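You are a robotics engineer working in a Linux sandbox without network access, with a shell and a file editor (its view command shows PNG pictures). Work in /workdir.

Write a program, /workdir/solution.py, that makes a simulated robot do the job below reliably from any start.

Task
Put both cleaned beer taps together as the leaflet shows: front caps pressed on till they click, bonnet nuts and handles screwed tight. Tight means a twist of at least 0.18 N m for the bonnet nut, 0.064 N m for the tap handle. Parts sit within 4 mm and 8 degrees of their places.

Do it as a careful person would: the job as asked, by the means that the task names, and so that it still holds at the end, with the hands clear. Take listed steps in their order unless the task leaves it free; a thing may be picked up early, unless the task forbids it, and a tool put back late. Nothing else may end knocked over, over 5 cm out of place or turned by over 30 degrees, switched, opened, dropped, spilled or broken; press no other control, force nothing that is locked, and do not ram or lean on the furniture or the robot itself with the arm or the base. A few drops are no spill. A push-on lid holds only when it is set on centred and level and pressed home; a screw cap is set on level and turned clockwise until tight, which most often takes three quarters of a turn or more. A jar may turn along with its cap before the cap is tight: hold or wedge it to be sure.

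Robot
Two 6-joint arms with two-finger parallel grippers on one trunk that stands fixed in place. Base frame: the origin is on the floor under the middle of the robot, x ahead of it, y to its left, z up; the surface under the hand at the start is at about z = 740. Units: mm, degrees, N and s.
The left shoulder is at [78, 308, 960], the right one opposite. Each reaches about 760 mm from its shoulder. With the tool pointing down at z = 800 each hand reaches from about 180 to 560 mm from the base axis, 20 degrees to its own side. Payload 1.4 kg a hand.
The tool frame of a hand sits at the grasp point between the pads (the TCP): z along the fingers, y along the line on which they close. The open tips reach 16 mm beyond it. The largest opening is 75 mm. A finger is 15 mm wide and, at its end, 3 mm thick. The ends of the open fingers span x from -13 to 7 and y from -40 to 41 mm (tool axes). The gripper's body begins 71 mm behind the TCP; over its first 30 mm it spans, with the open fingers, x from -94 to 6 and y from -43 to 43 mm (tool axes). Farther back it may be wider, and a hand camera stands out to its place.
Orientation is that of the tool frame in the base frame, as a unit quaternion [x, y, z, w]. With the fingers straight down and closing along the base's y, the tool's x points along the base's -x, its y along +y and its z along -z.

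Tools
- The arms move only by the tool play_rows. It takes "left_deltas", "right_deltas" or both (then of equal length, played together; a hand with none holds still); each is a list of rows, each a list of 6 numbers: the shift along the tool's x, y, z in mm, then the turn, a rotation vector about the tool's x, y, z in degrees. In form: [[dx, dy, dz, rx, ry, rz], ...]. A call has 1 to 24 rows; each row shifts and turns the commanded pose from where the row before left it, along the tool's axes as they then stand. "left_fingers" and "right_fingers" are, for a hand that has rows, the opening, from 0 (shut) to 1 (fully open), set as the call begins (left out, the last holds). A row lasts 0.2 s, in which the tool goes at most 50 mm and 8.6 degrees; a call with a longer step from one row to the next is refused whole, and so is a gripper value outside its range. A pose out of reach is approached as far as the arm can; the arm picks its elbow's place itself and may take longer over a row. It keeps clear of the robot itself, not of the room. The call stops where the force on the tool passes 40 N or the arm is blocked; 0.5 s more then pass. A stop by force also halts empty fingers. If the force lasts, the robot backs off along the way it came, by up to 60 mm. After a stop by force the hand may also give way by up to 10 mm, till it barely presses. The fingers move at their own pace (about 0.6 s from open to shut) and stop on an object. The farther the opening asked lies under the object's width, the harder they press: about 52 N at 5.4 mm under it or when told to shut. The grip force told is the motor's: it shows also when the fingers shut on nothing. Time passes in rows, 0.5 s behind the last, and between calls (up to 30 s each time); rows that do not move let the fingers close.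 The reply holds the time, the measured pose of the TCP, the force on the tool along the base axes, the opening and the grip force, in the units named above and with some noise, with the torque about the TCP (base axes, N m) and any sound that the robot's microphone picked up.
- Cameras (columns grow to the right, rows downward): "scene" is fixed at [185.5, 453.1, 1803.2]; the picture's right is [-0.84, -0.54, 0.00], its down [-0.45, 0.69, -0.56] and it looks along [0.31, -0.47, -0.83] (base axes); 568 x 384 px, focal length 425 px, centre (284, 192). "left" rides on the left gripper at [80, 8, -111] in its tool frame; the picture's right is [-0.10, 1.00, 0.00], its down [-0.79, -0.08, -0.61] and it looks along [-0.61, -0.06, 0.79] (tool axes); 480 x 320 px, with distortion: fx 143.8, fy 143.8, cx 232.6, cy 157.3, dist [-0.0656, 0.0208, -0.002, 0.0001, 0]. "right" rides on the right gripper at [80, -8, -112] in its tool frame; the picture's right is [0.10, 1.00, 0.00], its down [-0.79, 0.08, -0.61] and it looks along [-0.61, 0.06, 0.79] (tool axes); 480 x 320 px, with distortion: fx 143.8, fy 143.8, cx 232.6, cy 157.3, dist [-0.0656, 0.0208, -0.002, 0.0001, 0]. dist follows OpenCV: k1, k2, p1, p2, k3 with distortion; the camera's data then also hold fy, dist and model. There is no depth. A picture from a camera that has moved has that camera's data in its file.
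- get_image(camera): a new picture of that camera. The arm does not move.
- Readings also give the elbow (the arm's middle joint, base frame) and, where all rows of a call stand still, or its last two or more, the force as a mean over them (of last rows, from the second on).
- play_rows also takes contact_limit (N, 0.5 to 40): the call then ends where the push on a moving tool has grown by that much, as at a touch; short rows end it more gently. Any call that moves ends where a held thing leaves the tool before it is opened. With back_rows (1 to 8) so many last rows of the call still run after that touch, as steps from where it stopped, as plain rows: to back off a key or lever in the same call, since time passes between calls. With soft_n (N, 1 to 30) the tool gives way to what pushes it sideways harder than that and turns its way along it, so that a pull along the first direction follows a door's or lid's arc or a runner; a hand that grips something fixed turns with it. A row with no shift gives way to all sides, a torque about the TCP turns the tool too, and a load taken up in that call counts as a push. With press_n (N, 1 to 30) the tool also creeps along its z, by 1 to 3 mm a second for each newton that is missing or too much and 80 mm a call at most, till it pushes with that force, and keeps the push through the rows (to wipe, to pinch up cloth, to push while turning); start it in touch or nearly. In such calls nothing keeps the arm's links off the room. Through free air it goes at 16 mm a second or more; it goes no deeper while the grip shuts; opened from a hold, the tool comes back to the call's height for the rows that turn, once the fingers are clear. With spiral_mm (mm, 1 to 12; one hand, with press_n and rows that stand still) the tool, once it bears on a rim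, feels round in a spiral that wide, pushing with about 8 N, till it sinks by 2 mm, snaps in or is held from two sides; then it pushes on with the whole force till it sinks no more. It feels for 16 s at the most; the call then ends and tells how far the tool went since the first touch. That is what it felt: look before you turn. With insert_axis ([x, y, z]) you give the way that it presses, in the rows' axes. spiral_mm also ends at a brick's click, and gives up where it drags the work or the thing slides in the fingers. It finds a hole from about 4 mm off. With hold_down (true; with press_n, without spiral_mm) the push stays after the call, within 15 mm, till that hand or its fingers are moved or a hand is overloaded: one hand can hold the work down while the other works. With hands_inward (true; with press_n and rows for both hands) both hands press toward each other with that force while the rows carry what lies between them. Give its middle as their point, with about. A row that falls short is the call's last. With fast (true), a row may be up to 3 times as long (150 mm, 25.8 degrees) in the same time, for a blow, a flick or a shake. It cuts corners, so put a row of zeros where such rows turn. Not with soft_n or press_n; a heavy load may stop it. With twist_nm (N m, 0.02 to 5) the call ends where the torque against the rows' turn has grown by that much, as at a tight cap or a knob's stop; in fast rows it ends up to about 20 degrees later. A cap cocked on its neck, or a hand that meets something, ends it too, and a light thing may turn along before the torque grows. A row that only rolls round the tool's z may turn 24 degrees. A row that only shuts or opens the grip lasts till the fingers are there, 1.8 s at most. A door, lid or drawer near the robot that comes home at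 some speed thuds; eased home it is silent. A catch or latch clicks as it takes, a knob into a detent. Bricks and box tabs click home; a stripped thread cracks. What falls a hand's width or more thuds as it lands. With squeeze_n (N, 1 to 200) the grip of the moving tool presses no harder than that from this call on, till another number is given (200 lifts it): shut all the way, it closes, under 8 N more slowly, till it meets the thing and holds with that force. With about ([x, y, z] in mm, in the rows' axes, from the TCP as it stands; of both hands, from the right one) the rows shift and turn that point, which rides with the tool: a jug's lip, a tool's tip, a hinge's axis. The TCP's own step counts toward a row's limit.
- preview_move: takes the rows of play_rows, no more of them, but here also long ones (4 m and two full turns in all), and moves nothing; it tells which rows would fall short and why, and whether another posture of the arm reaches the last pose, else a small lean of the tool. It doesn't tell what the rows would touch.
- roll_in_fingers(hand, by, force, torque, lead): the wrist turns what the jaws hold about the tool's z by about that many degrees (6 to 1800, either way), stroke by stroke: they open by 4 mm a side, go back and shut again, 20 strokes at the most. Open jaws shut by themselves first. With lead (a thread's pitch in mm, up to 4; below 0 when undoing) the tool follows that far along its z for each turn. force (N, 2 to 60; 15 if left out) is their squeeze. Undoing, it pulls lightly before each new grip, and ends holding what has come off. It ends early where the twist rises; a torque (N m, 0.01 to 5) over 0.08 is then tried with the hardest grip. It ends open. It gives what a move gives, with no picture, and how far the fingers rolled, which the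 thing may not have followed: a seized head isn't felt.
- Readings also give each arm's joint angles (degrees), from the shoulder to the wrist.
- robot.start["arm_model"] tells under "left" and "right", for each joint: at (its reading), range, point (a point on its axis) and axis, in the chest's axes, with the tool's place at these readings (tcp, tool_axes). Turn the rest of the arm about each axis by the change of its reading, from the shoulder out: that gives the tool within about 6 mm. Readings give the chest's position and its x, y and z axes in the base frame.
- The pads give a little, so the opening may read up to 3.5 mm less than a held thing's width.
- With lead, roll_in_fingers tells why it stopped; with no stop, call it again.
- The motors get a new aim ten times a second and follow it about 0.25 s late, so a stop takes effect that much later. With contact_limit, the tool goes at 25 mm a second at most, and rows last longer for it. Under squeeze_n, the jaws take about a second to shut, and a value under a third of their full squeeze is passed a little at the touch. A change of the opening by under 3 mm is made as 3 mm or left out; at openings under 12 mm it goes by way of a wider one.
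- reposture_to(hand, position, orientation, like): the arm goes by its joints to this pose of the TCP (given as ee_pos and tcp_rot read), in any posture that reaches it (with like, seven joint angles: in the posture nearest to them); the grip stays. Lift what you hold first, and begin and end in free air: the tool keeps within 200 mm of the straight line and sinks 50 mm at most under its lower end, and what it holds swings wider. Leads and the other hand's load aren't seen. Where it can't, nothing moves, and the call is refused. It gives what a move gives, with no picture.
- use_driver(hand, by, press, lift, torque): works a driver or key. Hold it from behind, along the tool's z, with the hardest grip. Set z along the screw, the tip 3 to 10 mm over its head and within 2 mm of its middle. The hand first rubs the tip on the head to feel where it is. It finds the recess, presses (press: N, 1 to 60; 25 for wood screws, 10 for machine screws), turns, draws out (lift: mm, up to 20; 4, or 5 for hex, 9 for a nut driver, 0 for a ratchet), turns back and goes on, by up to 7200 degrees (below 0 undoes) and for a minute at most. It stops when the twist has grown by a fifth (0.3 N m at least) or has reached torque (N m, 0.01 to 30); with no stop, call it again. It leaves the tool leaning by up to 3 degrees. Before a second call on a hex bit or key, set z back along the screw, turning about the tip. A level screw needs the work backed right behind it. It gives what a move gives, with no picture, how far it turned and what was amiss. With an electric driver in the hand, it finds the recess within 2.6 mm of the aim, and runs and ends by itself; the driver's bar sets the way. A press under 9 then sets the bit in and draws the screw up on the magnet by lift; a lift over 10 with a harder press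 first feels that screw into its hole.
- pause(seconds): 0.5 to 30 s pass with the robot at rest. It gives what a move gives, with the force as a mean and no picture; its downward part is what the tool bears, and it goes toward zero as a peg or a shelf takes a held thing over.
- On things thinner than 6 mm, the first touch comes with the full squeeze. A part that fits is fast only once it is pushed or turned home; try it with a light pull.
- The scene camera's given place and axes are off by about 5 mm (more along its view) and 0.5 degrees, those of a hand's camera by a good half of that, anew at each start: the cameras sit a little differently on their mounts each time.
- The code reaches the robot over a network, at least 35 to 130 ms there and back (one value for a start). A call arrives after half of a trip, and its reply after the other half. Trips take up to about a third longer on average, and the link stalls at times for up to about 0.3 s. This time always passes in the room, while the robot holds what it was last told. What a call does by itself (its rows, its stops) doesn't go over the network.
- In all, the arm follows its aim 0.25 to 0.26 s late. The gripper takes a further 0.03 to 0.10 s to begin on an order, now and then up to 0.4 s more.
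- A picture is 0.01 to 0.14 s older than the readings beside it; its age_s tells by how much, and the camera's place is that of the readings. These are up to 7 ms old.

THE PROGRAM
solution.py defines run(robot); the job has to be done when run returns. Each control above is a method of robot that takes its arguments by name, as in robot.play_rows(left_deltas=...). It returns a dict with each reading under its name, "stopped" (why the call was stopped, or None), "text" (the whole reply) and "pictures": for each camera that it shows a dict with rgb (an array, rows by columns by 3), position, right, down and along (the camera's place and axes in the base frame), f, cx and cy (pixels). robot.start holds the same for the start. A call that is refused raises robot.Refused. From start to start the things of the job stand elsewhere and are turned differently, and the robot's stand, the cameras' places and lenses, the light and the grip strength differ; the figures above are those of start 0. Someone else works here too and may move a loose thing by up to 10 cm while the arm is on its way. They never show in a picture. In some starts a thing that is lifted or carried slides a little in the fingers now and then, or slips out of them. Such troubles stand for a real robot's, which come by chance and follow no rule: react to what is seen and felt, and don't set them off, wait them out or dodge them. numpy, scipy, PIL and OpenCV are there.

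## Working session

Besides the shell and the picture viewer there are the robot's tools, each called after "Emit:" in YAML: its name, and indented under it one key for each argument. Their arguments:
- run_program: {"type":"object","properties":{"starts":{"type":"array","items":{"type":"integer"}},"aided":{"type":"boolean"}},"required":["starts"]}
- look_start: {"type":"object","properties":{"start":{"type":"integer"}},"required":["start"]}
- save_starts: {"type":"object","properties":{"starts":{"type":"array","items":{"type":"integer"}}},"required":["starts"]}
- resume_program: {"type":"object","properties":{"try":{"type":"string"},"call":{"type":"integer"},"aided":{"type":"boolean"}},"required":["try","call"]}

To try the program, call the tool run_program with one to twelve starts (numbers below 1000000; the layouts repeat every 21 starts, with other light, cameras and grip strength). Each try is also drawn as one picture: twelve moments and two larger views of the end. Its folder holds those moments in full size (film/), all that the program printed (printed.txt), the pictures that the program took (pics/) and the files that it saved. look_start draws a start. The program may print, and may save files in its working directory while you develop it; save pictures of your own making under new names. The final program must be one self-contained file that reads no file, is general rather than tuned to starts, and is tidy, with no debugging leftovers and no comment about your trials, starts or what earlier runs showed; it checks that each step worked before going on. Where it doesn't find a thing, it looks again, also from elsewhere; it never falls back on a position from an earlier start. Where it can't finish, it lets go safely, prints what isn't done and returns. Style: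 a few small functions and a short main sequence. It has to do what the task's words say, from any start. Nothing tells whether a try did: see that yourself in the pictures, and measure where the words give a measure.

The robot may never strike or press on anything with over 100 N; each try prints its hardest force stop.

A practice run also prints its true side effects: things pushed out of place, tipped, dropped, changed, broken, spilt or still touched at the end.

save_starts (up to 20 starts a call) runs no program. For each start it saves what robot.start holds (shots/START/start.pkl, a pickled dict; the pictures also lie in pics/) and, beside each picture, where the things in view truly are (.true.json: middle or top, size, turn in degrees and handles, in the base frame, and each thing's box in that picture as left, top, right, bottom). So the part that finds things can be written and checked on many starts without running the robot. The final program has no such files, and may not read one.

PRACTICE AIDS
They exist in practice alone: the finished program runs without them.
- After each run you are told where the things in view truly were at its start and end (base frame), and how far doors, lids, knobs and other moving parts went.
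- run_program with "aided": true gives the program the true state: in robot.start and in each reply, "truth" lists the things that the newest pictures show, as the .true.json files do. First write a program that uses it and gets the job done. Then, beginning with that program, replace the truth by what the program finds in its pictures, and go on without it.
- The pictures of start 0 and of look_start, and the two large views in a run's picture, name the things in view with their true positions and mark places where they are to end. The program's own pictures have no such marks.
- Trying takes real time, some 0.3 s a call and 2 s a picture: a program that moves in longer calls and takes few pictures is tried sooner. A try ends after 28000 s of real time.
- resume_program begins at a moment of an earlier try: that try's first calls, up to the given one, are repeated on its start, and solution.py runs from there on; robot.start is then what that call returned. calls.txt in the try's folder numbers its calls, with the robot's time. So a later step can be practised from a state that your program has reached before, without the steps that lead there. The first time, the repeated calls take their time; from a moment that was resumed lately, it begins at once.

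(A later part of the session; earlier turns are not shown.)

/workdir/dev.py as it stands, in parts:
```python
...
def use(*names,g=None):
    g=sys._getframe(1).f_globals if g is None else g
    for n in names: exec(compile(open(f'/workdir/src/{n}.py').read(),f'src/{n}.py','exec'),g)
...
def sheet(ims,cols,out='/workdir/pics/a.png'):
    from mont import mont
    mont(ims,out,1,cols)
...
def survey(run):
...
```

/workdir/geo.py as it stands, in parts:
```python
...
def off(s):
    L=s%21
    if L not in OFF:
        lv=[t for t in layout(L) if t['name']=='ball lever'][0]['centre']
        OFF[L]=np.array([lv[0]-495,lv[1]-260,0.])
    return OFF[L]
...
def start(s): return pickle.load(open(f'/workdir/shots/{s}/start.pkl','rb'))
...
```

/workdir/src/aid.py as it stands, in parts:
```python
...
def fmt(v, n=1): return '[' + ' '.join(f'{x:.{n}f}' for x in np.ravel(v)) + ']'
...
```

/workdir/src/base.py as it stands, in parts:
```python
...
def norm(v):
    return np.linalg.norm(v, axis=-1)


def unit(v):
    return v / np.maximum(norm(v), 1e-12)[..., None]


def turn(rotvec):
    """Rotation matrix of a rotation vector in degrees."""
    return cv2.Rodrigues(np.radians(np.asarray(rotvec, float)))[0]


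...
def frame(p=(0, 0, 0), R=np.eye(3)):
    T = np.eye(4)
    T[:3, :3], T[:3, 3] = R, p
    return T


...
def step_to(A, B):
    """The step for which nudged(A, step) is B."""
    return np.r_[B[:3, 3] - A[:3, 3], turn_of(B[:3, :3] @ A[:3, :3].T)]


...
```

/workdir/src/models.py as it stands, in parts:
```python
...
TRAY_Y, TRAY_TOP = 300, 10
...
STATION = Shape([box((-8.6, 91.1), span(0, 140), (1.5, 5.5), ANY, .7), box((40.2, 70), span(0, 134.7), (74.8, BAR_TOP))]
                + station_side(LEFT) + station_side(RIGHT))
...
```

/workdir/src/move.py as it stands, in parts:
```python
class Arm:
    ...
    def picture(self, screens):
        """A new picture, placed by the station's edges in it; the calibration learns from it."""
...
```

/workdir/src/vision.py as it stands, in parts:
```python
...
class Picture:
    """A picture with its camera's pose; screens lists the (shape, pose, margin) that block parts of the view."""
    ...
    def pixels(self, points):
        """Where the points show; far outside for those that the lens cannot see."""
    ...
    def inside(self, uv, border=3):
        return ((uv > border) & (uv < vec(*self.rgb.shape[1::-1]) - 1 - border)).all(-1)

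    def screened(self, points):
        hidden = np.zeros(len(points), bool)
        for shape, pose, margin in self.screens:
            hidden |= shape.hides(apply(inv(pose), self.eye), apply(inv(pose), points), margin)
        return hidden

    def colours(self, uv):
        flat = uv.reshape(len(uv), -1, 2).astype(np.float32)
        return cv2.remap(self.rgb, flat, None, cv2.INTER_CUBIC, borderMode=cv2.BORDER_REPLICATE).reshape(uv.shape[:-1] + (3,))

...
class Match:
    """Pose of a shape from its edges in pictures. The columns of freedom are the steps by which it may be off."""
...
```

```bash
cd /workdir; cat dev.py mk.sh st.sh geo.py layouts.py t37.py t38.py t29.py; python3 layouts.py
```

```text
import pickle,numpy as np,cv2,glob,json,sys,time
np.set_printoptions(precision=2,suppress=True,linewidth=200)
def load(run): return pickle.load(open(f'/workdir/runs/{run}/log.pkl','rb'))
def use(*names,g=None):
    g=sys._getframe(1).f_globals if g is None else g
    for n in names: exec(compile(open(f'/workdir/src/{n}.py').read(),f'src/{n}.py','exec'),g)
def show(pic,items,sc=3,crop=None,flip=True,most=3000):
    """items: (shape,pose[,colour]) outlines over the picture"""
    im=np.clip(pic.rgb[...,::-1],0,255).astype(np.uint8)
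    x0,y0,x1,y1=crop or (0,0,im.shape[1],im.shape[0])
    M=np.array([[1/sc,0,x0+.5/sc-.5],[0,1/sc,y0+.5/sc-.5]])
    im=cv2.warpAffine(im,M,(int((x1-x0)*sc),int((y1-y0)*sc)),flags=cv2.INTER_CUBIC|cv2.WARP_INVERSE_MAP)
    for it in items:
        o=pic.outline(it[0],it[1],most)
        for u in (o[1]-(x0,y0)+.5)*sc-.5: cv2.circle(im,tuple(int(round(a*8)) for a in u),3,it[2] if len(it)>2 else (0,0,255),-1,cv2.LINE_AA,3)
    return np.ascontiguousarray(im[::-1,::-1]) if flip else im
def around(pic,p,w,h=None):
    u=pic.pixels(np.array(p,float)).round().astype(int);h=h or w
    return (u[0]-w,u[1]-h,u[0]+w,u[1]+h)
def label(im,t): cv2.putText(im,str(t),(3,14),0,.5,(0,255,255),1); return im
def sheet(ims,cols,out='/workdir/pics/a.png'):
    from mont import mont
    mont(ims,out,1,cols)
def pics(run,tag=None,side=None,g=None):
    g=sys._getframe(1).f_globals if g is None else g
    D=load(run);out=[]
    for n in D['notes']:
        if n[1]=='pic' and tag in(None,n[3]) and side in(None,n[2]):
            r=D['log'][n[0]-1][2];p=g['Picture'](r['pictures'][n[2]]);p.given=p.pose;p.pose=n[4];p.tool=n[5];p.width=n[6];p.note=n;p.truth=r.get('truth');p.side=n[2];p.tag=n[3];p.run=run
            p.screens=[(g['gripper'](round(p.width)),p.tool,1)];out.append(p)
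    return out
def ortho(pic,O,u,v,ur,vr,sc=6,step=10,gain=None):
    """view of plane O+a*u+b*v, a right, b up, with grid"""
    a=ur[0]+(np.arange(int((ur[1]-ur[0])*sc))+.5)/sc;b=vr[1]-(np.arange(int((vr[1]-vr[0])*sc))+.5)/sc
    P=np.array(O,float)+a[None,:,None]*np.array(u,float)+b[:,None,None]*np.array(v,float)
    uv=pic.pixels(P).astype(np.float32)
    im=cv2.remap(pic.rgb[...,::-1],uv,None,cv2.INTER_LANCZOS4)
    im=(np.clip(im/255,0,1)**(gain or .7)*255).astype(np.uint8)
    for A in range(int(np.ceil(ur[0]/step))*step,int(ur[1])+1,step):
        x=int(round((A-ur[0])*sc));cv2.putText(im,str(A),(x-10,im.shape[0]-3),0,.35,(0,255,255),1)
        for B in range(int(np.ceil(vr[0]/step))*step,int(vr[1])+1,step):
            y=int(round((vr[1]-B)*sc));cv2.drawMarker(im,(x,y),(0,0,255),0,5)
    for B in range(int(np.ceil(vr[0]/step))*step,int(vr[1])+1,step):
        cv2.putText(im,str(B),(1,int((vr[1]-B)*sc)+4),0,.35,(0,255,255),1)
    return im
def allpics(g,runs=('009_start0','009_start2','009_start4','009_start13')):
    return [p for r in runs for p in pics(r,g=g)]
def db(name='db.pkl'):
    g=sys._getframe(1).f_globals;out=[];G={}
    for d in pickle.load(open('/workdir/'+name,'rb')):
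        p=g['Picture'].__new__(g['Picture']);p.__dict__.update(d);p.rgb=p.rgb.astype(np.float32)
        w=round(p.width);G[w]=G.get(w) or g['gripper'](w);p.screens=[(G[w],p.tool,3)];out.append(p)
    return out
def best(P,pt,direction,n=3,power=3,pad=25):
    """pictures that see pt from about this direction, near"""
    pt=np.array(pt,float);d=np.array(direction,float);d/=np.linalg.norm(d);sc=[]
    Q=pt+pad*np.array([[0,0,0],[1,0,0],[-1,0,0],[0,1,0],[0,-1,0],[0,0,1],[0,0,-1]])
    for p in P:
        v=p.eye-pt;r=np.linalg.norm(v)
        ok=p.inside(p.pixels(Q)).all() and not p.screened(Q).any()
        sc.append(ok*max(0,v@d/r)**power/r)
    return [P[i] for i in np.argsort(sc)[::-1][:n]]

def things(p,g=None):
    g=sys._getframe(1).f_globals if g is None else g
    K={k.name:k for k in g.values() if type(k).__name__=='Kind'}
    return [(K[n].shape,T,(0,255,0)) for n,T in p.note[8]]
def survey(run):
    g=sys._getframe(1).f_globals;P=pics(run,g=g)
    for p in P: p.screens.append((g['STATION'],np.eye(4),-1))
    D=load(run);O=D['notes'][0][2];T={}
    for r in [D['start']]+[l[2] for l in D['log']]:
        for t in r.get('truth',[]):
            if t['name'] in g['KINDS']: T[t['name'],tuple(np.round(t['centre'],-1))]=(g['KINDS'][t['name']],g['true_pose'](t,O))
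    return P,list(T.values())
#!/bin/sh
cd /workdir/src; for f in "$@"; do cat $f.py; done > ../solution.py; cd ..; python3 -c "import ast;ast.parse(open('solution.py').read())" && wc -l solution.py
#!/usr/bin/env python3
import sys,pickle,zlib,base64
out={}
for run,name in zip(sys.argv[1::2],sys.argv[2::2]):
    st=pickle.load(open(f'/workdir/runs/{run}/{name}.state','rb'));st['start']['pictures'].pop('scene',None)
    out[run+name]=st
open('/workdir/src/st.py','w').write('import zlib, base64\nSTATES = %r\n'%base64.b64encode(zlib.compress(pickle.dumps(out))))
import numpy as np, cv2, pickle, json, glob
from scipy.spatial.transform import Rotation as Rot
from layouts import layout
OFF={}
def off(s):
    L=s%21
    if L not in OFF:
        lv=[t for t in layout(L) if t['name']=='ball lever'][0]['centre']
        OFF[L]=np.array([lv[0]-495,lv[1]-260,0.])
    return OFF[L]
class Cam:
    def __init__(s,p):
        s.p=np.array(p['position'],float); R=np.array([p['right'],p['down'],p['along']],float).T
        s.R=Rot.from_matrix(R).as_matrix()
        s.f,s.cx,s.cy=p['f'],p['cx'],p['cy']; s.dist=np.array(p.get('dist',np.zeros(5)),float); s.rgb=p.get('rgb')
    def proj(s,P):
        c=(np.asarray(P,float)-s.p)@s.R
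        x,y=c[...,0]/c[...,2],c[...,1]/c[...,2]
        k1,k2,p1,p2,k3=s.dist; r2=x*x+y*y; g=1+r2*(k1+r2*(k2+r2*k3))
        return np.stack([s.cx+s.f*(x*g+2*p1*x*y+p2*(r2+2*x*x)),s.cy+s.f*(y*g+p1*(r2+2*y*y)+2*p2*x*y)],-1)
def start(s): return pickle.load(open(f'/workdir/shots/{s}/start.pkl','rb'))
def ortho(cam,P):
    uv=cam.proj(P).astype(np.float32)
    return cv2.remap(cam.rgb,uv[...,0],uv[...,1],cv2.INTER_CUBIC)
import json,glob,os
def layout(L):
    seen={}
    for d in glob.glob('/workdir/shots/*'):
        if int(d.split('/')[-1])%21!=L: continue
        for f in glob.glob(d+'/pics/*.true.json'):
            for t in json.load(open(f))['things']:
                k=[k for k in seen if k[0]==t['name'] and max(abs(a-b) for a,b in zip(k[1],t['centre']))<4]
                if not k: seen[(t['name'],tuple(t['centre']))]=t
    return [t for k,t in sorted(seen.items(),key=lambda kv:(kv[0][0],-kv[0][1][1]))]
if __name__=='__main__':
  for L in range(20):
    T=layout(L)
    lv=[t for t in T if t['name']=='ball lever'][0]['centre']
    o=(lv[0]-495,lv[1]-260)
    out={}
    for t in T:
        n=t['name'].split()[-1]
        if n in('badge','lever'): continue
        c=t['centre']
        if n=='piston' and t['yaw']==-90: continue
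        out.setdefault(n,[]).append('%d,%d,%d'%(c[0]-o[0],c[1]-o[1],c[2])+(' y%d'%t['yaw'] if n in('cap','handle','piston') else '')+(' t%d'%t['tilt'] if t['tilt'] and not(n=='cap' and t['tilt']==90) else ''))
    print(L,o,'; '.join(k+' '+' | '.join(v) for k,v in out.items()))
from dev import *
use('base','vision','models','arm','move','bench','aid')
run=sys.argv[1]
P=pics(run)
print([(p.side[0],round(p.note[7],2),fmt(p.eye,0)) for p in P])
sheet([show(p,[],1) for p in P],3)
from dev import *
use('base','vision','models','arm','move','bench','aid','find')
ims=[]
for run in sys.argv[1:]:
    P,T=survey(run);t=time.time()
    F,W=footprints(P);print(time.time()-t,len(T))
    im=cv2.cvtColor((F.clip(0,1)*255).astype(np.uint8),cv2.COLOR_GRAY2BGR);im[W<.1,0]=120
    for k,p in T: cv2.circle(im,(int((p[1,3]+560)/2),int((p[0,3]+264)/2)),1,(0,0,255),-1)
    ims.append(cv2.resize(im[::-1,::-1],None,fx=1.3,fy=1.3))
sheet(ims,2)
from dev import *
use('base','vision','models','arm','move','bench','aid')
import geo
from layouts import layout
def ang(T): return f"yaw{np.degrees(np.arctan2(-T[0,1],T[1,1])):.0f} pitch{np.degrees(np.arctan2(-T[2,0],-T[2,2])):.0f} roll{np.degrees(np.arcsin(T[2,1])):.0f}"
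for L in map(int,sys.argv[1:]):
    class R:
        start=geo.start(L)
        def note(*a):pass
    R.start['truth']=layout(L)
    r=R();b=aided_bench(r);t=time.time()
    for p in b.parts:
        side=1 if p.pose[1,3]>0 else -1;y=side*58
        seat,lift={PISTON:(frame((-30,y,100.5))@AHEAD,30),CAP:(frame((-31,y,100.5))@AHEAD,15),LEVER:(frame((0,y,134)),30),WASHER:(frame((0,y,136)),45),NUT:(frame((0,y,130)),55),COLLAR:(frame((0,y,147)),30),HANDLE:(frame((0,y,200)),20),BADGE:(frame((55,side*112,150)),25)}[p.kind]
        c,a,G,S=b.plan(p,seat,lift,b.arms.values())
        if a is None: print(L,p.kind.name,fmt(p.pose[:3,3],0),fmt(p.pose[:3,2]),'NONE',[len(b.grips(a,p)[0]) for a in b.arms.values()])
        elif len(sys.argv)<3 or c>9: print(L,p.kind.name,fmt(p.pose[:3,3],0),f'{c:.1f}',a.name,ang(p.pose@G),'->',ang(S@G))
    print('t',round(time.time()-t,1))
0 (0.0, 0.0) washer 457,198,756 | 478,-24,746; nut 520,188,761 | 499,-456,761; collar 399,56,746 | 415,-527,746; cap 446,134,763 y-105 | 478,-395,763 y-74; handle 567,260,797 y-90 | 583,-319,761 y31 t86
1 (-50.0, 150.0) washer 557,314,746 | 432,-454,756; nut 521,150,761 | 496,-409,761; collar 466,-65,746 | 538,-228,749 t24; cap 429,152,763 y-81 | 408,-376,763 y-84; handle 556,235,761 y-19 t87 | 567,-340,797 y-90
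2 (-50.0, 50.0) washer 508,-106,746 | 548,-588,746; nut 504,176,761 | 487,-414,761; collar 563,350,746 | 662,-540,746; cap 447,165,763 y-98 | 412,-426,763 y-101; handle 567,243,761 y96 t87 | 567,-340,797 y-90
3 (-50.0, 100.0) washer 589,-14,752 | 466,-162,746; nut 460,143,761 | 515,-391,761; collar 671,233,746 | 382,-379,756; cap 470,212,763 y-85 | 427,-426,763 y-60; handle 549,215,761 y-97 t87 | 567,-340,797 y-90
4 (-50.0, 150.0) washer 395,202,756; nut 431,151,761 | 526,-468,761; collar 694,-72,746 | 663,-379,746; cap 432,200,768 y-90 | 403,-432,760 y11 t180; handle 486,183,761 y-91 t87 | 548,-377,761 y87 t87
5 (-50.0, 50.0) washer 468,1,746 | 578,-526,746 t180; nut 493,149,761 | 501,-388,761; collar 429,-84,746 | 328,-408,746; cap 423,175,763 y-111 | 481,-440,763 y-106; handle 567,260,797 y-90 | 567,-340,797 y-90
6 (0.0, 100.0) washer 518,322,746 | 435,-206,746; nut 480,148,761 | 472,-455,761; collar 369,119,746 | 620,-390,746; cap 407,230,764 y-87 | 427,-358,763 y92; handle 580,203,761 y104 t86 | 567,-369,761 y48 t87; piston 425,-339,767 y-88
7 (0.0, 0.0) washer 325,-545,746; nut 483,176,761 | 478,-446,761; collar 448,-26,746 | 447,-158,746; cap 422,154,764 y66 | 489,-382,763 y-103; handle 578,250,761 y113 t87 | 578,-367,761 y-104 t87
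8 (-50.0, 100.0) washer 481,-141,746; nut 488,189,761 | 473,-449,761; collar 474,339,746 | 654,-382,746; cap 501,139,763 y-120 | 460,-356,763 y76; handle 537,236,761 y-93 t87 | 557,-374,761 y33 t87; piston 425,-339,767 y-87
9 (-50.0, 0.0) washer 509,-42,746 | 602,-292,748 t90; nut 471,148,761 | 492,-420,761; collar 493,-6,746 | 639,-390,746 t180; cap 476,203,763 y-102 | 416,-441,763 y-88; handle 587,234,761 y69 t86 | 567,-340,797 y-90
10 (0.0, 100.0) washer 495,-24,746 | 421,-537,746; nut 489,169,761 | 477,-412,761; collar 386,-129,746 | 512,-238,746; cap 431,142,763 y-70 | 418,-436,763 y-68; handle 581,226,761 y-1 t86 | 567,-340,797 y-90
11 (-50.0, 50.0) washer 465,-524,746; nut 501,159,761 | 495,-427,761; collar 449,-19,746 | 334,-372,746; cap 428,147,763 y-112 | 428,-424,763 y-108; handle 578,231,761 y-105 t87 | 550,-322,761 y126 t87
12 (-50.0, 50.0) washer 479,-224,746; nut 503,174,761 | 486,-449,761; collar 724,198,746 | 329,-232,746; cap 437,169,763 y-80 | 534,-389,763 y-102; handle 552,269,761 y-126 t87 | 567,-340,797 y-90
13 (-50.0, 100.0) washer 338,79,746 | 606,-332,756; nut 454,151,761 | 434,-456,761; collar 489,-96,746 | 510,-571,746; cap 519,146,763 y-97 | 531,-409,763 y-69; handle 568,224,761 y28 t87 | 567,-340,797 y-90
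14 (-50.0, 50.0) washer 463,-46,746 | 482,-217,746; nut 523,151,761 | 497,-449,761; collar 482,369,746 | 458,-177,746; cap 464,165,763 y-118 | 408,-413,763 y-92; handle 571,230,761 y-164 t87 | 567,-340,797 y-90
15 (0.0, 100.0) washer 501,-248,746 | 316,-411,746; nut 504,148,761 | 482,-420,761; collar 426,4,746 | 618,-491,751 t41; cap 482,213,763 y-80 | 413,-433,763 y-75; handle 590,234,761 y-65 t86 | 562,-378,761 y-62 t87
16 (-50.0, 50.0) washer 509,-172,746; nut 507,130,761 | 439,-454,761; collar 419,-7,746 | 563,-497,756; cap 425,170,763 y-82 | 458,-391,763 y-91; handle 550,250,761 y100 t87 | 564,-383,761 y142 t87
17 (0.0, -50.0) washer 523,152,756 | 450,-538,746; nut 495,201,761 | 497,-400,761; collar 475,-41,746 | 441,-167,746; cap 431,166,763 y-96 | 477,-454,763 y-74; handle 567,260,797 y-90 | 567,-340,797 y-90
18 (-50.0, 150.0) washer 338,152,746 | 362,-35,746; nut 505,197,761 | 515,-398,761; collar 647,114,746 | 474,-205,746; cap 408,230,760 y-164 t180 | 426,-433,763 y-75; handle 567,260,797 y-90 | 567,-340,797 y-90; piston 425,260,767 y-91
19 (-50.0, 100.0) washer 357,-48,746 | 527,-88,748 t90; nut 505,188,761 | 492,-449,761; collar 477,47,746 | 367,-213,746; cap 443,149,763 y-91 | 443,-399,768 y-83 t91; handle 567,260,797 y-90 | 589,-371,761 y-109 t87; piston 425,259,767 y-69
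```

View /workdir/start0/pics/000_scene.png

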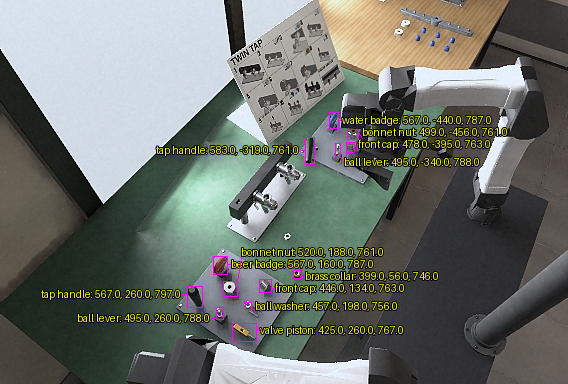

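```bash
cd /workdir; export OMP_NUM_THREADS=1 OPENBLAS_NUM_THREADS=1; python3 t37.py 027_start46; cat mont.py; cat runs/027_start46/calls.txt | tail -5
```

```text
[('l', np.float64(0.68), '[-365 403 285]'), ('l', np.float64(0.73), '[-168 373 257]'), ('l', np.float64(0.74), '[-97 370 234]'), ('l', np.float64(0.71), '[-141 281 251]'), ('l', np.float64(0.72), '[-65 192 233]'), ('l', np.float64(0.73), '[-176 120 260]'), ('r', np.float64(0.56), '[-355 -403 281]'), ('r', np.float64(0.63), '[-179 -384 260]'), ('r', np.float64(0.62), '[-100 -369 233]'), ('r', np.float64(0.63), '[-143 -278 251]'), ('r', np.float64(0.62), '[-69 -192 236]'), ('r', np.float64(0.65), '[-210 -149 249]')]
import cv2,sys,numpy as np
def mont(files,out,scale=2,cols=2,crop=None,label=True):
    ims=[]
    for f in files:
        im=cv2.imread(f) if isinstance(f,str) else f
        if crop: im=im[crop[1]:crop[3],crop[0]:crop[2]]
        im=cv2.resize(im,None,fx=scale,fy=scale,interpolation=cv2.INTER_CUBIC)
        if isinstance(f,str) and label: cv2.putText(im,f.split('/')[-1][:-4],(3,14),0,.5,(0,255,255),1)
        ims.append(im)
    H=max(i.shape[0] for i in ims);W=max(i.shape[1] for i in ims)
    ims=[cv2.copyMakeBorder(i,0,H-i.shape[0],0,W-i.shape[1],0) for i in ims]
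    while len(ims)%cols: ims.append(ims[0]*0)
    cv2.imwrite(out,np.vstack([np.hstack(ims[i:i+cols]) for i in range(0,len(ims),cols)]))
if __name__=='__main__':
    a=sys.argv
    crop=None
    if ',' in a[4]: crop=list(map(int,a.pop(4).split(',')))
    mont(a[4:],a[1],float(a[2]),int(a[3]),crop)
23 32.6 s play_rows
24 32.7 s get_image
25 35.2 s play_rows
26 35.3 s get_image
27 39.2 s play_rows
```

View /workdir/pics/a.png

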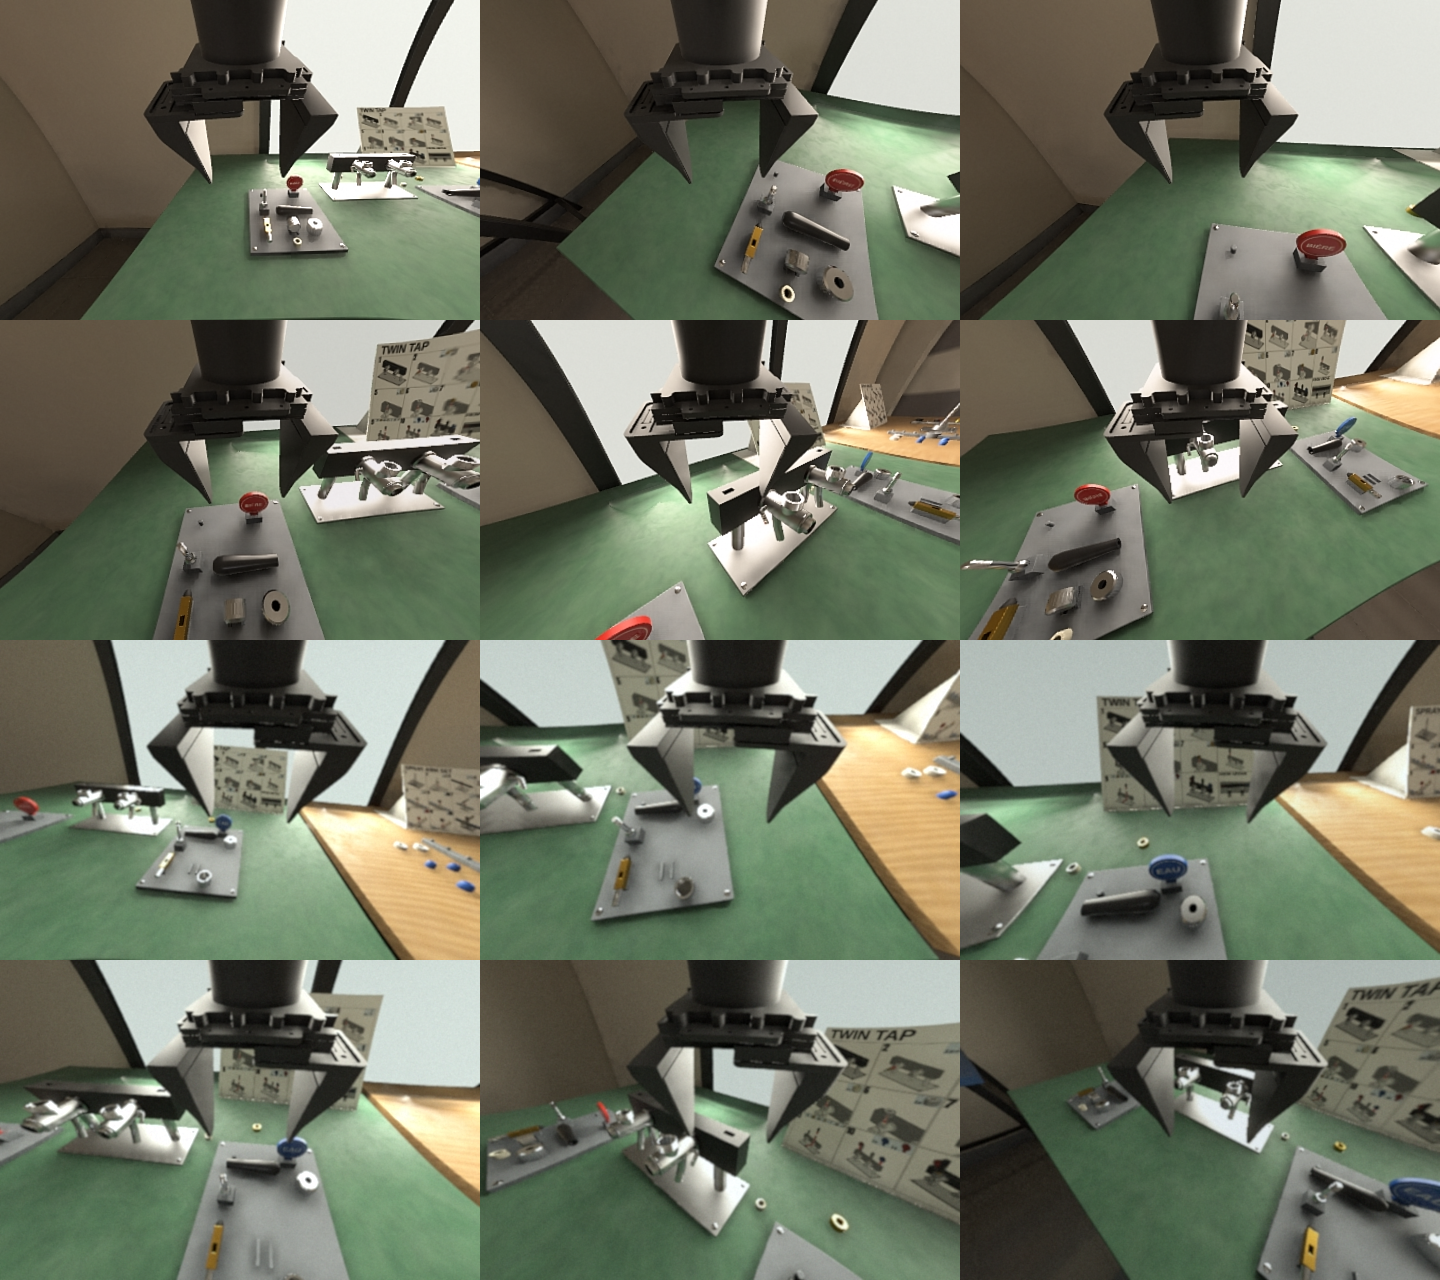

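```bash
cd /workdir; export OMP_NUM_THREADS=1 OPENBLAS_NUM_THREADS=1
cat > src/find.py <<'EOF'
# ---------------------------------------------------------------- finding the station and the loose parts

TABLE_Z = 740
CELL = 2


def grid(x, y):
    return np.stack(np.meshgrid(np.arange(*x, CELL), np.arange(*y, CELL), 0., indexing="ij"), -1)[:, :, 0]


GRID = grid((-264, 280), (-600, 600))


def ground(points):
    """Height of the table, the tray or the plate under each point."""
    x, y = points[..., 0], abs(points[..., 1])
    return TRAY_TOP * ((abs(x + 60) < 115) & (abs(y - TRAY_Y) < 100)) + 5.5 * ((abs(x - 41.2) < 50) & (y < 140))


def greenness(rgb):
    return np.clip((rgb[..., 1] - np.maximum(rgb[..., 0], rgb[..., 2])) / (rgb[..., 1] + 20) / .15, 0, 1)


def find_station(picture):
    """The station's pose in the robot's frame, from the gaps that its trays and plate leave in the green mat."""
    area, near = grid((50, 950), (-850, 750)) + Z * (TABLE_Z + 8), grid((-240, 140), (-480, 480))
    uv = picture.pixels(area)
    green = greenness(picture.colours(uv))
    green = (green - cv2.blur(green, (45, 45))) * picture.inside(uv)
    best = (0, None)
    for yaw in range(-16, 17, 4):
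        mat = 1 - np.sign(ground(near @ turn(Z * yaw))).astype(np.float32)
        _, score, _, (j, i) = cv2.minMaxLoc(cv2.matchTemplate(green, mat - cv2.blur(mat, (45, 45)), cv2.TM_CCORR))
        best = max(best, (score, frame(area[i, j] - near[0, 0] - Z * 8, turn(Z * yaw))), key=lambda b: b[0])
    return Match([picture], STATION, best[1], np.diag([6, 6, 1, .3, .3, 1.5]))
EOF
cat > t40.py <<'EOF'
from dev import *
use('base','vision','models','arm','move','bench','aid','find')
import geo
for s in list(range(20))+list(range(21,41)):
    st=geo.start(s);t=time.time()
    m=find_station(Picture(st['pictures']['scene']))
    O=geo.off(s)+(555,-100,740)
    print(s,fmt(step_to(frame(O),m.pose)),f'{m.support:.2f}',fmt(m.step),f'{time.time()-t:.1f}')
EOF
python3 t40.py
```

```text
0 [9.1 -7.1 -0.2 -0.3 -0.1 0.3] 0.61 [2.1 -3.1 -0.2 -0.3 -0.1 0.3] 0.2
1 [-15.1 -3.3 0.5 -0.1 -0.0 -0.1] 0.55 [1.9 -1.3 0.5 -0.1 -0.0 -0.1] 0.2
2 [-11.0 1.3 -0.3 0.1 -0.0 -0.2] 0.55 [-0.0 -0.7 -0.3 0.1 -0.0 -0.2] 0.2
3 [-28.5 -9.5 -3.0 -0.8 0.3 -0.0] 0.49 [4.5 6.5 -3.0 -0.8 0.3 -0.0] 0.2
4 [-2.1 -8.8 1.2 -0.5 -0.0 -0.1] 0.62 [0.9 -0.8 1.2 -0.5 -0.0 -0.1] 0.2
5 [6.0 -0.5 0.2 -0.0 -0.2 0.2] 0.54 [1.0 3.5 0.2 -0.0 -0.2 0.2] 0.2
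6 [-4.7 -4.4 -2.7 -0.5 0.1 0.5] 0.53 [0.3 5.6 -2.7 -0.5 0.1 0.5] 0.2
7 [-2.3 -1.9 -0.5 -0.3 -0.4 0.2] 0.58 [0.7 2.1 -0.5 -0.3 -0.4 0.2] 0.2
8 [-7.5 -13.9 -1.8 -1.2 -0.1 -1.2] 0.51 [-0.5 -1.9 -1.8 -1.2 -0.1 -1.2] 0.2
9 [-3.8 4.2 1.3 0.4 0.0 -0.1] 0.58 [-0.8 -1.8 1.3 0.4 0.0 -0.1] 0.2
10 [3.4 -15.1 2.7 0.2 0.1 -0.4] 0.61 [0.4 0.9 2.7 0.2 0.1 -0.4] 0.2
11 [-2.9 4.0 1.2 0.2 0.2 0.3] 0.62 [0.1 4.0 1.2 0.2 0.2 0.3] 0.2
12 [3.1 1.0 -0.6 -0.0 0.2 -0.1] 0.58 [2.1 3.0 -0.6 -0.0 0.2 -0.1] 0.2
13 [9.1 12.1 -0.7 0.1 -0.1 0.9] 0.54 [4.1 0.1 -0.7 0.1 -0.1 0.9] 0.2
14 [0.1 13.6 2.3 0.6 -0.2 0.2] 0.53 [-0.9 1.6 2.3 0.6 -0.2 0.2] 0.2
15 [-1.8 6.5 0.5 0.0 -0.3 0.5] 0.56 [1.2 2.5 0.5 0.0 -0.3 0.5] 0.2
16 [-14.4 -4.2 -1.0 -0.2 0.2 0.3] 0.56 [4.6 3.8 -1.0 -0.2 0.2 0.3] 0.2
17 [-6.2 -2.3 -2.3 -0.6 -0.2 0.0] 0.60 [0.8 1.7 -2.3 -0.6 -0.2 0.0] 0.2
18 [-9.5 4.7 0.9 0.4 0.2 0.2] 0.57 [-0.5 2.7 0.9 0.4 0.2 0.2] 0.2
19 [3.6 8.7 -0.4 0.4 -0.3 0.2] 0.61 [0.6 -1.3 -0.4 0.4 -0.3 0.2] 0.2
21 [4.4 -5.0 -0.4 0.1 -0.1 0.2] 0.56 [1.4 -3.0 -0.4 0.1 -0.1 0.2] 0.2
22 [11.5 -4.9 1.5 -0.1 -0.4 -0.2] 0.61 [0.5 -0.9 1.5 -0.1 -0.4 -0.2] 0.2
23 [0.8 -7.0 -0.1 0.0 -0.1 0.1] 0.65 [3.8 5.0 -0.1 0.0 -0.1 0.1] 0.2
24 [1.1 -3.2 -4.4 -0.3 0.4 -0.5] 0.59 [8.1 6.8 -4.4 -0.3 0.4 -0.5] 0.2
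25 [1.7 -1.3 -1.5 0.0 0.0 -0.0] 0.65 [0.7 -5.3 -1.5 0.0 0.0 -0.0] 0.2
26 [-8.4 -30.7 -2.5 -1.0 -0.1 -0.1] 0.42 [-3.4 -6.7 -2.5 -1.0 -0.1 -0.1] 0.2
27 [7.4 -9.7 2.4 -0.2 -0.2 0.3] 0.63 [2.4 -7.7 2.4 -0.2 -0.2 0.3] 0.2
28 [6.4 -6.0 -0.7 -0.2 -0.3 -0.0] 0.60 [1.4 2.0 -0.7 -0.2 -0.3 -0.0] 0.2
29 [-3.9 3.3 0.1 0.1 0.2 0.0] 0.62 [3.1 7.3 0.1 0.1 0.2 0.0] 0.2
30 [-1.5 -7.1 -2.8 -0.9 -0.5 0.1] 0.61 [-0.5 2.9 -2.8 -0.9 -0.5 0.1] 0.2
31 [3.7 -1.8 0.2 -0.1 0.1 -0.3] 0.66 [0.7 4.2 0.2 -0.1 0.1 -0.3] 0.2
32 [-0.3 -3.2 -2.0 -0.3 -0.0 -0.0] 0.61 [0.7 2.8 -2.0 -0.3 -0.0 -0.0] 0.2
33 [2.1 -1.0 -0.4 -0.0 0.1 -0.1] 0.66 [1.1 5.0 -0.4 -0.0 0.1 -0.1] 0.2
34 [13.3 -3.9 4.4 0.3 -0.6 -0.2] 0.59 [0.3 2.1 4.4 0.3 -0.6 -0.2] 0.2
35 [-13.2 -4.7 2.2 -0.1 0.2 -0.1] 0.66 [-0.2 -0.7 2.2 -0.1 0.2 -0.1] 0.2
36 [0.1 -5.2 1.1 0.3 0.3 -0.3] 0.57 [1.1 2.8 1.1 0.3 0.3 -0.3] 0.2
37 [-3.4 -0.0 -1.9 -0.2 -0.2 0.0] 0.64 [-0.4 2.0 -1.9 -0.2 -0.2 0.0] 0.2
38 [10.6 -6.2 0.2 -0.1 -0.1 0.3] 0.65 [-0.4 -0.2 0.2 -0.1 -0.1 0.3] 0.2
39 [6.6 -14.7 2.4 -0.4 -0.2 -0.9] 0.52 [-0.4 -0.7 2.4 -0.4 -0.2 -0.9] 0.2
40 [-1.2 -1.1 2.9 0.3 -0.4 0.3] 0.63 [-0.2 2.9 2.9 0.3 -0.4 0.3] 0.2
```

```bash
cd /workdir; export OMP_NUM_THREADS=1 OPENBLAS_NUM_THREADS=1
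cat >> src/find.py <<'EOF'


class Plan:
    """The bench from above. odd: how surely something stands on each cell; walls: distance from what hides the mat."""

    def __init__(self, pictures):
        heights = ground(GRID)
        floor = GRID + Z * heights[..., None]
        surfaces = [cv2.erode(np.uint8(heights == h), np.ones((3, 3))) for h in np.unique(heights)]
        total, weight, green = np.zeros((3,) + heights.shape)
        for picture in pictures:
            uv, sight = picture.pixels(floor), floor - picture.eye
            seen = picture.inside(uv) & (-sight[..., 2] > .4 * norm(sight))
            seen[seen] = ~picture.screened(floor[seen] + unit(sight[seen]) * 1.5 + Z * 2)
            colours = picture.colours(uv)
            odd = sum(self.oddness(np.log(colours.clip(0) + 15), np.float32(seen * surface)) for surface in surfaces)
            w = seen * sum(surfaces) * -sight[..., 2] * picture.f ** 2 / norm(sight) ** 3
            behind = np.float32((GRID - GRID[0, 0] - 6 * sight / sight[..., 2:])[..., 1::-1] / CELL)
            total += cv2.remap(w * np.log(.05 + odd), behind, None, cv2.INTER_LINEAR)
            weight += cv2.remap(w, behind, None, cv2.INTER_LINEAR)
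            green = np.maximum(green, seen * greenness(colours))
        self.odd, self.weight, self.green = np.exp((total - .1) / (weight + .04)), weight, green

    @staticmethod
    def oddness(colours, mask):
        """How much each cell of a surface differs from the surface around it."""
        trust = mask
        for size in (41, 31, 21):
            around = cv2.blur(colours * trust[..., None], (size, size)) / (cv2.blur(trust, (size, size))[..., None] + 1e-6)
            light = (colours - around).mean(2)
            odd = np.maximum(light, -.6 * light) ** 2 + 9 * ((colours - around - light[..., None]) ** 2).sum(2)
            trust = mask / (1 + (odd / .15 ** 2) ** 2)
        return mask * odd / (odd + .25 ** 2)
EOF
cat > t38.py <<'EOF'
from dev import *
use('base','vision','models','arm','move','bench','aid','find')
ims=[]
for run in sys.argv[1:]:
    P,T=survey(run);t=time.time()
    M=Plan(P);F,W=M.odd,M.weight;print(time.time()-t,len(T))
    im=cv2.cvtColor((F.clip(0,1)*255).astype(np.uint8),cv2.COLOR_GRAY2BGR);im[W<.1,0]=120;im[M.green>.4,1]|=32
    for k,p in T: cv2.circle(im,(int((p[1,3]+600)/2),int((p[0,3]+264)/2)),1,(0,0,255),-1)
    ims.append(cv2.resize(im[::-1,::-1],None,fx=1.3,fy=1.3))
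sheet(ims,2)
EOF
python3 t38.py 027_start{45,46,49,50,51,57,58,61}
```

```text
2.494258403778076 16
2.479612112045288 16
2.397857904434204 16
2.429877996444702 16
2.6285741329193115 16
2.4038965702056885 16
2.4115662574768066 16
2.4074058532714844 16
```

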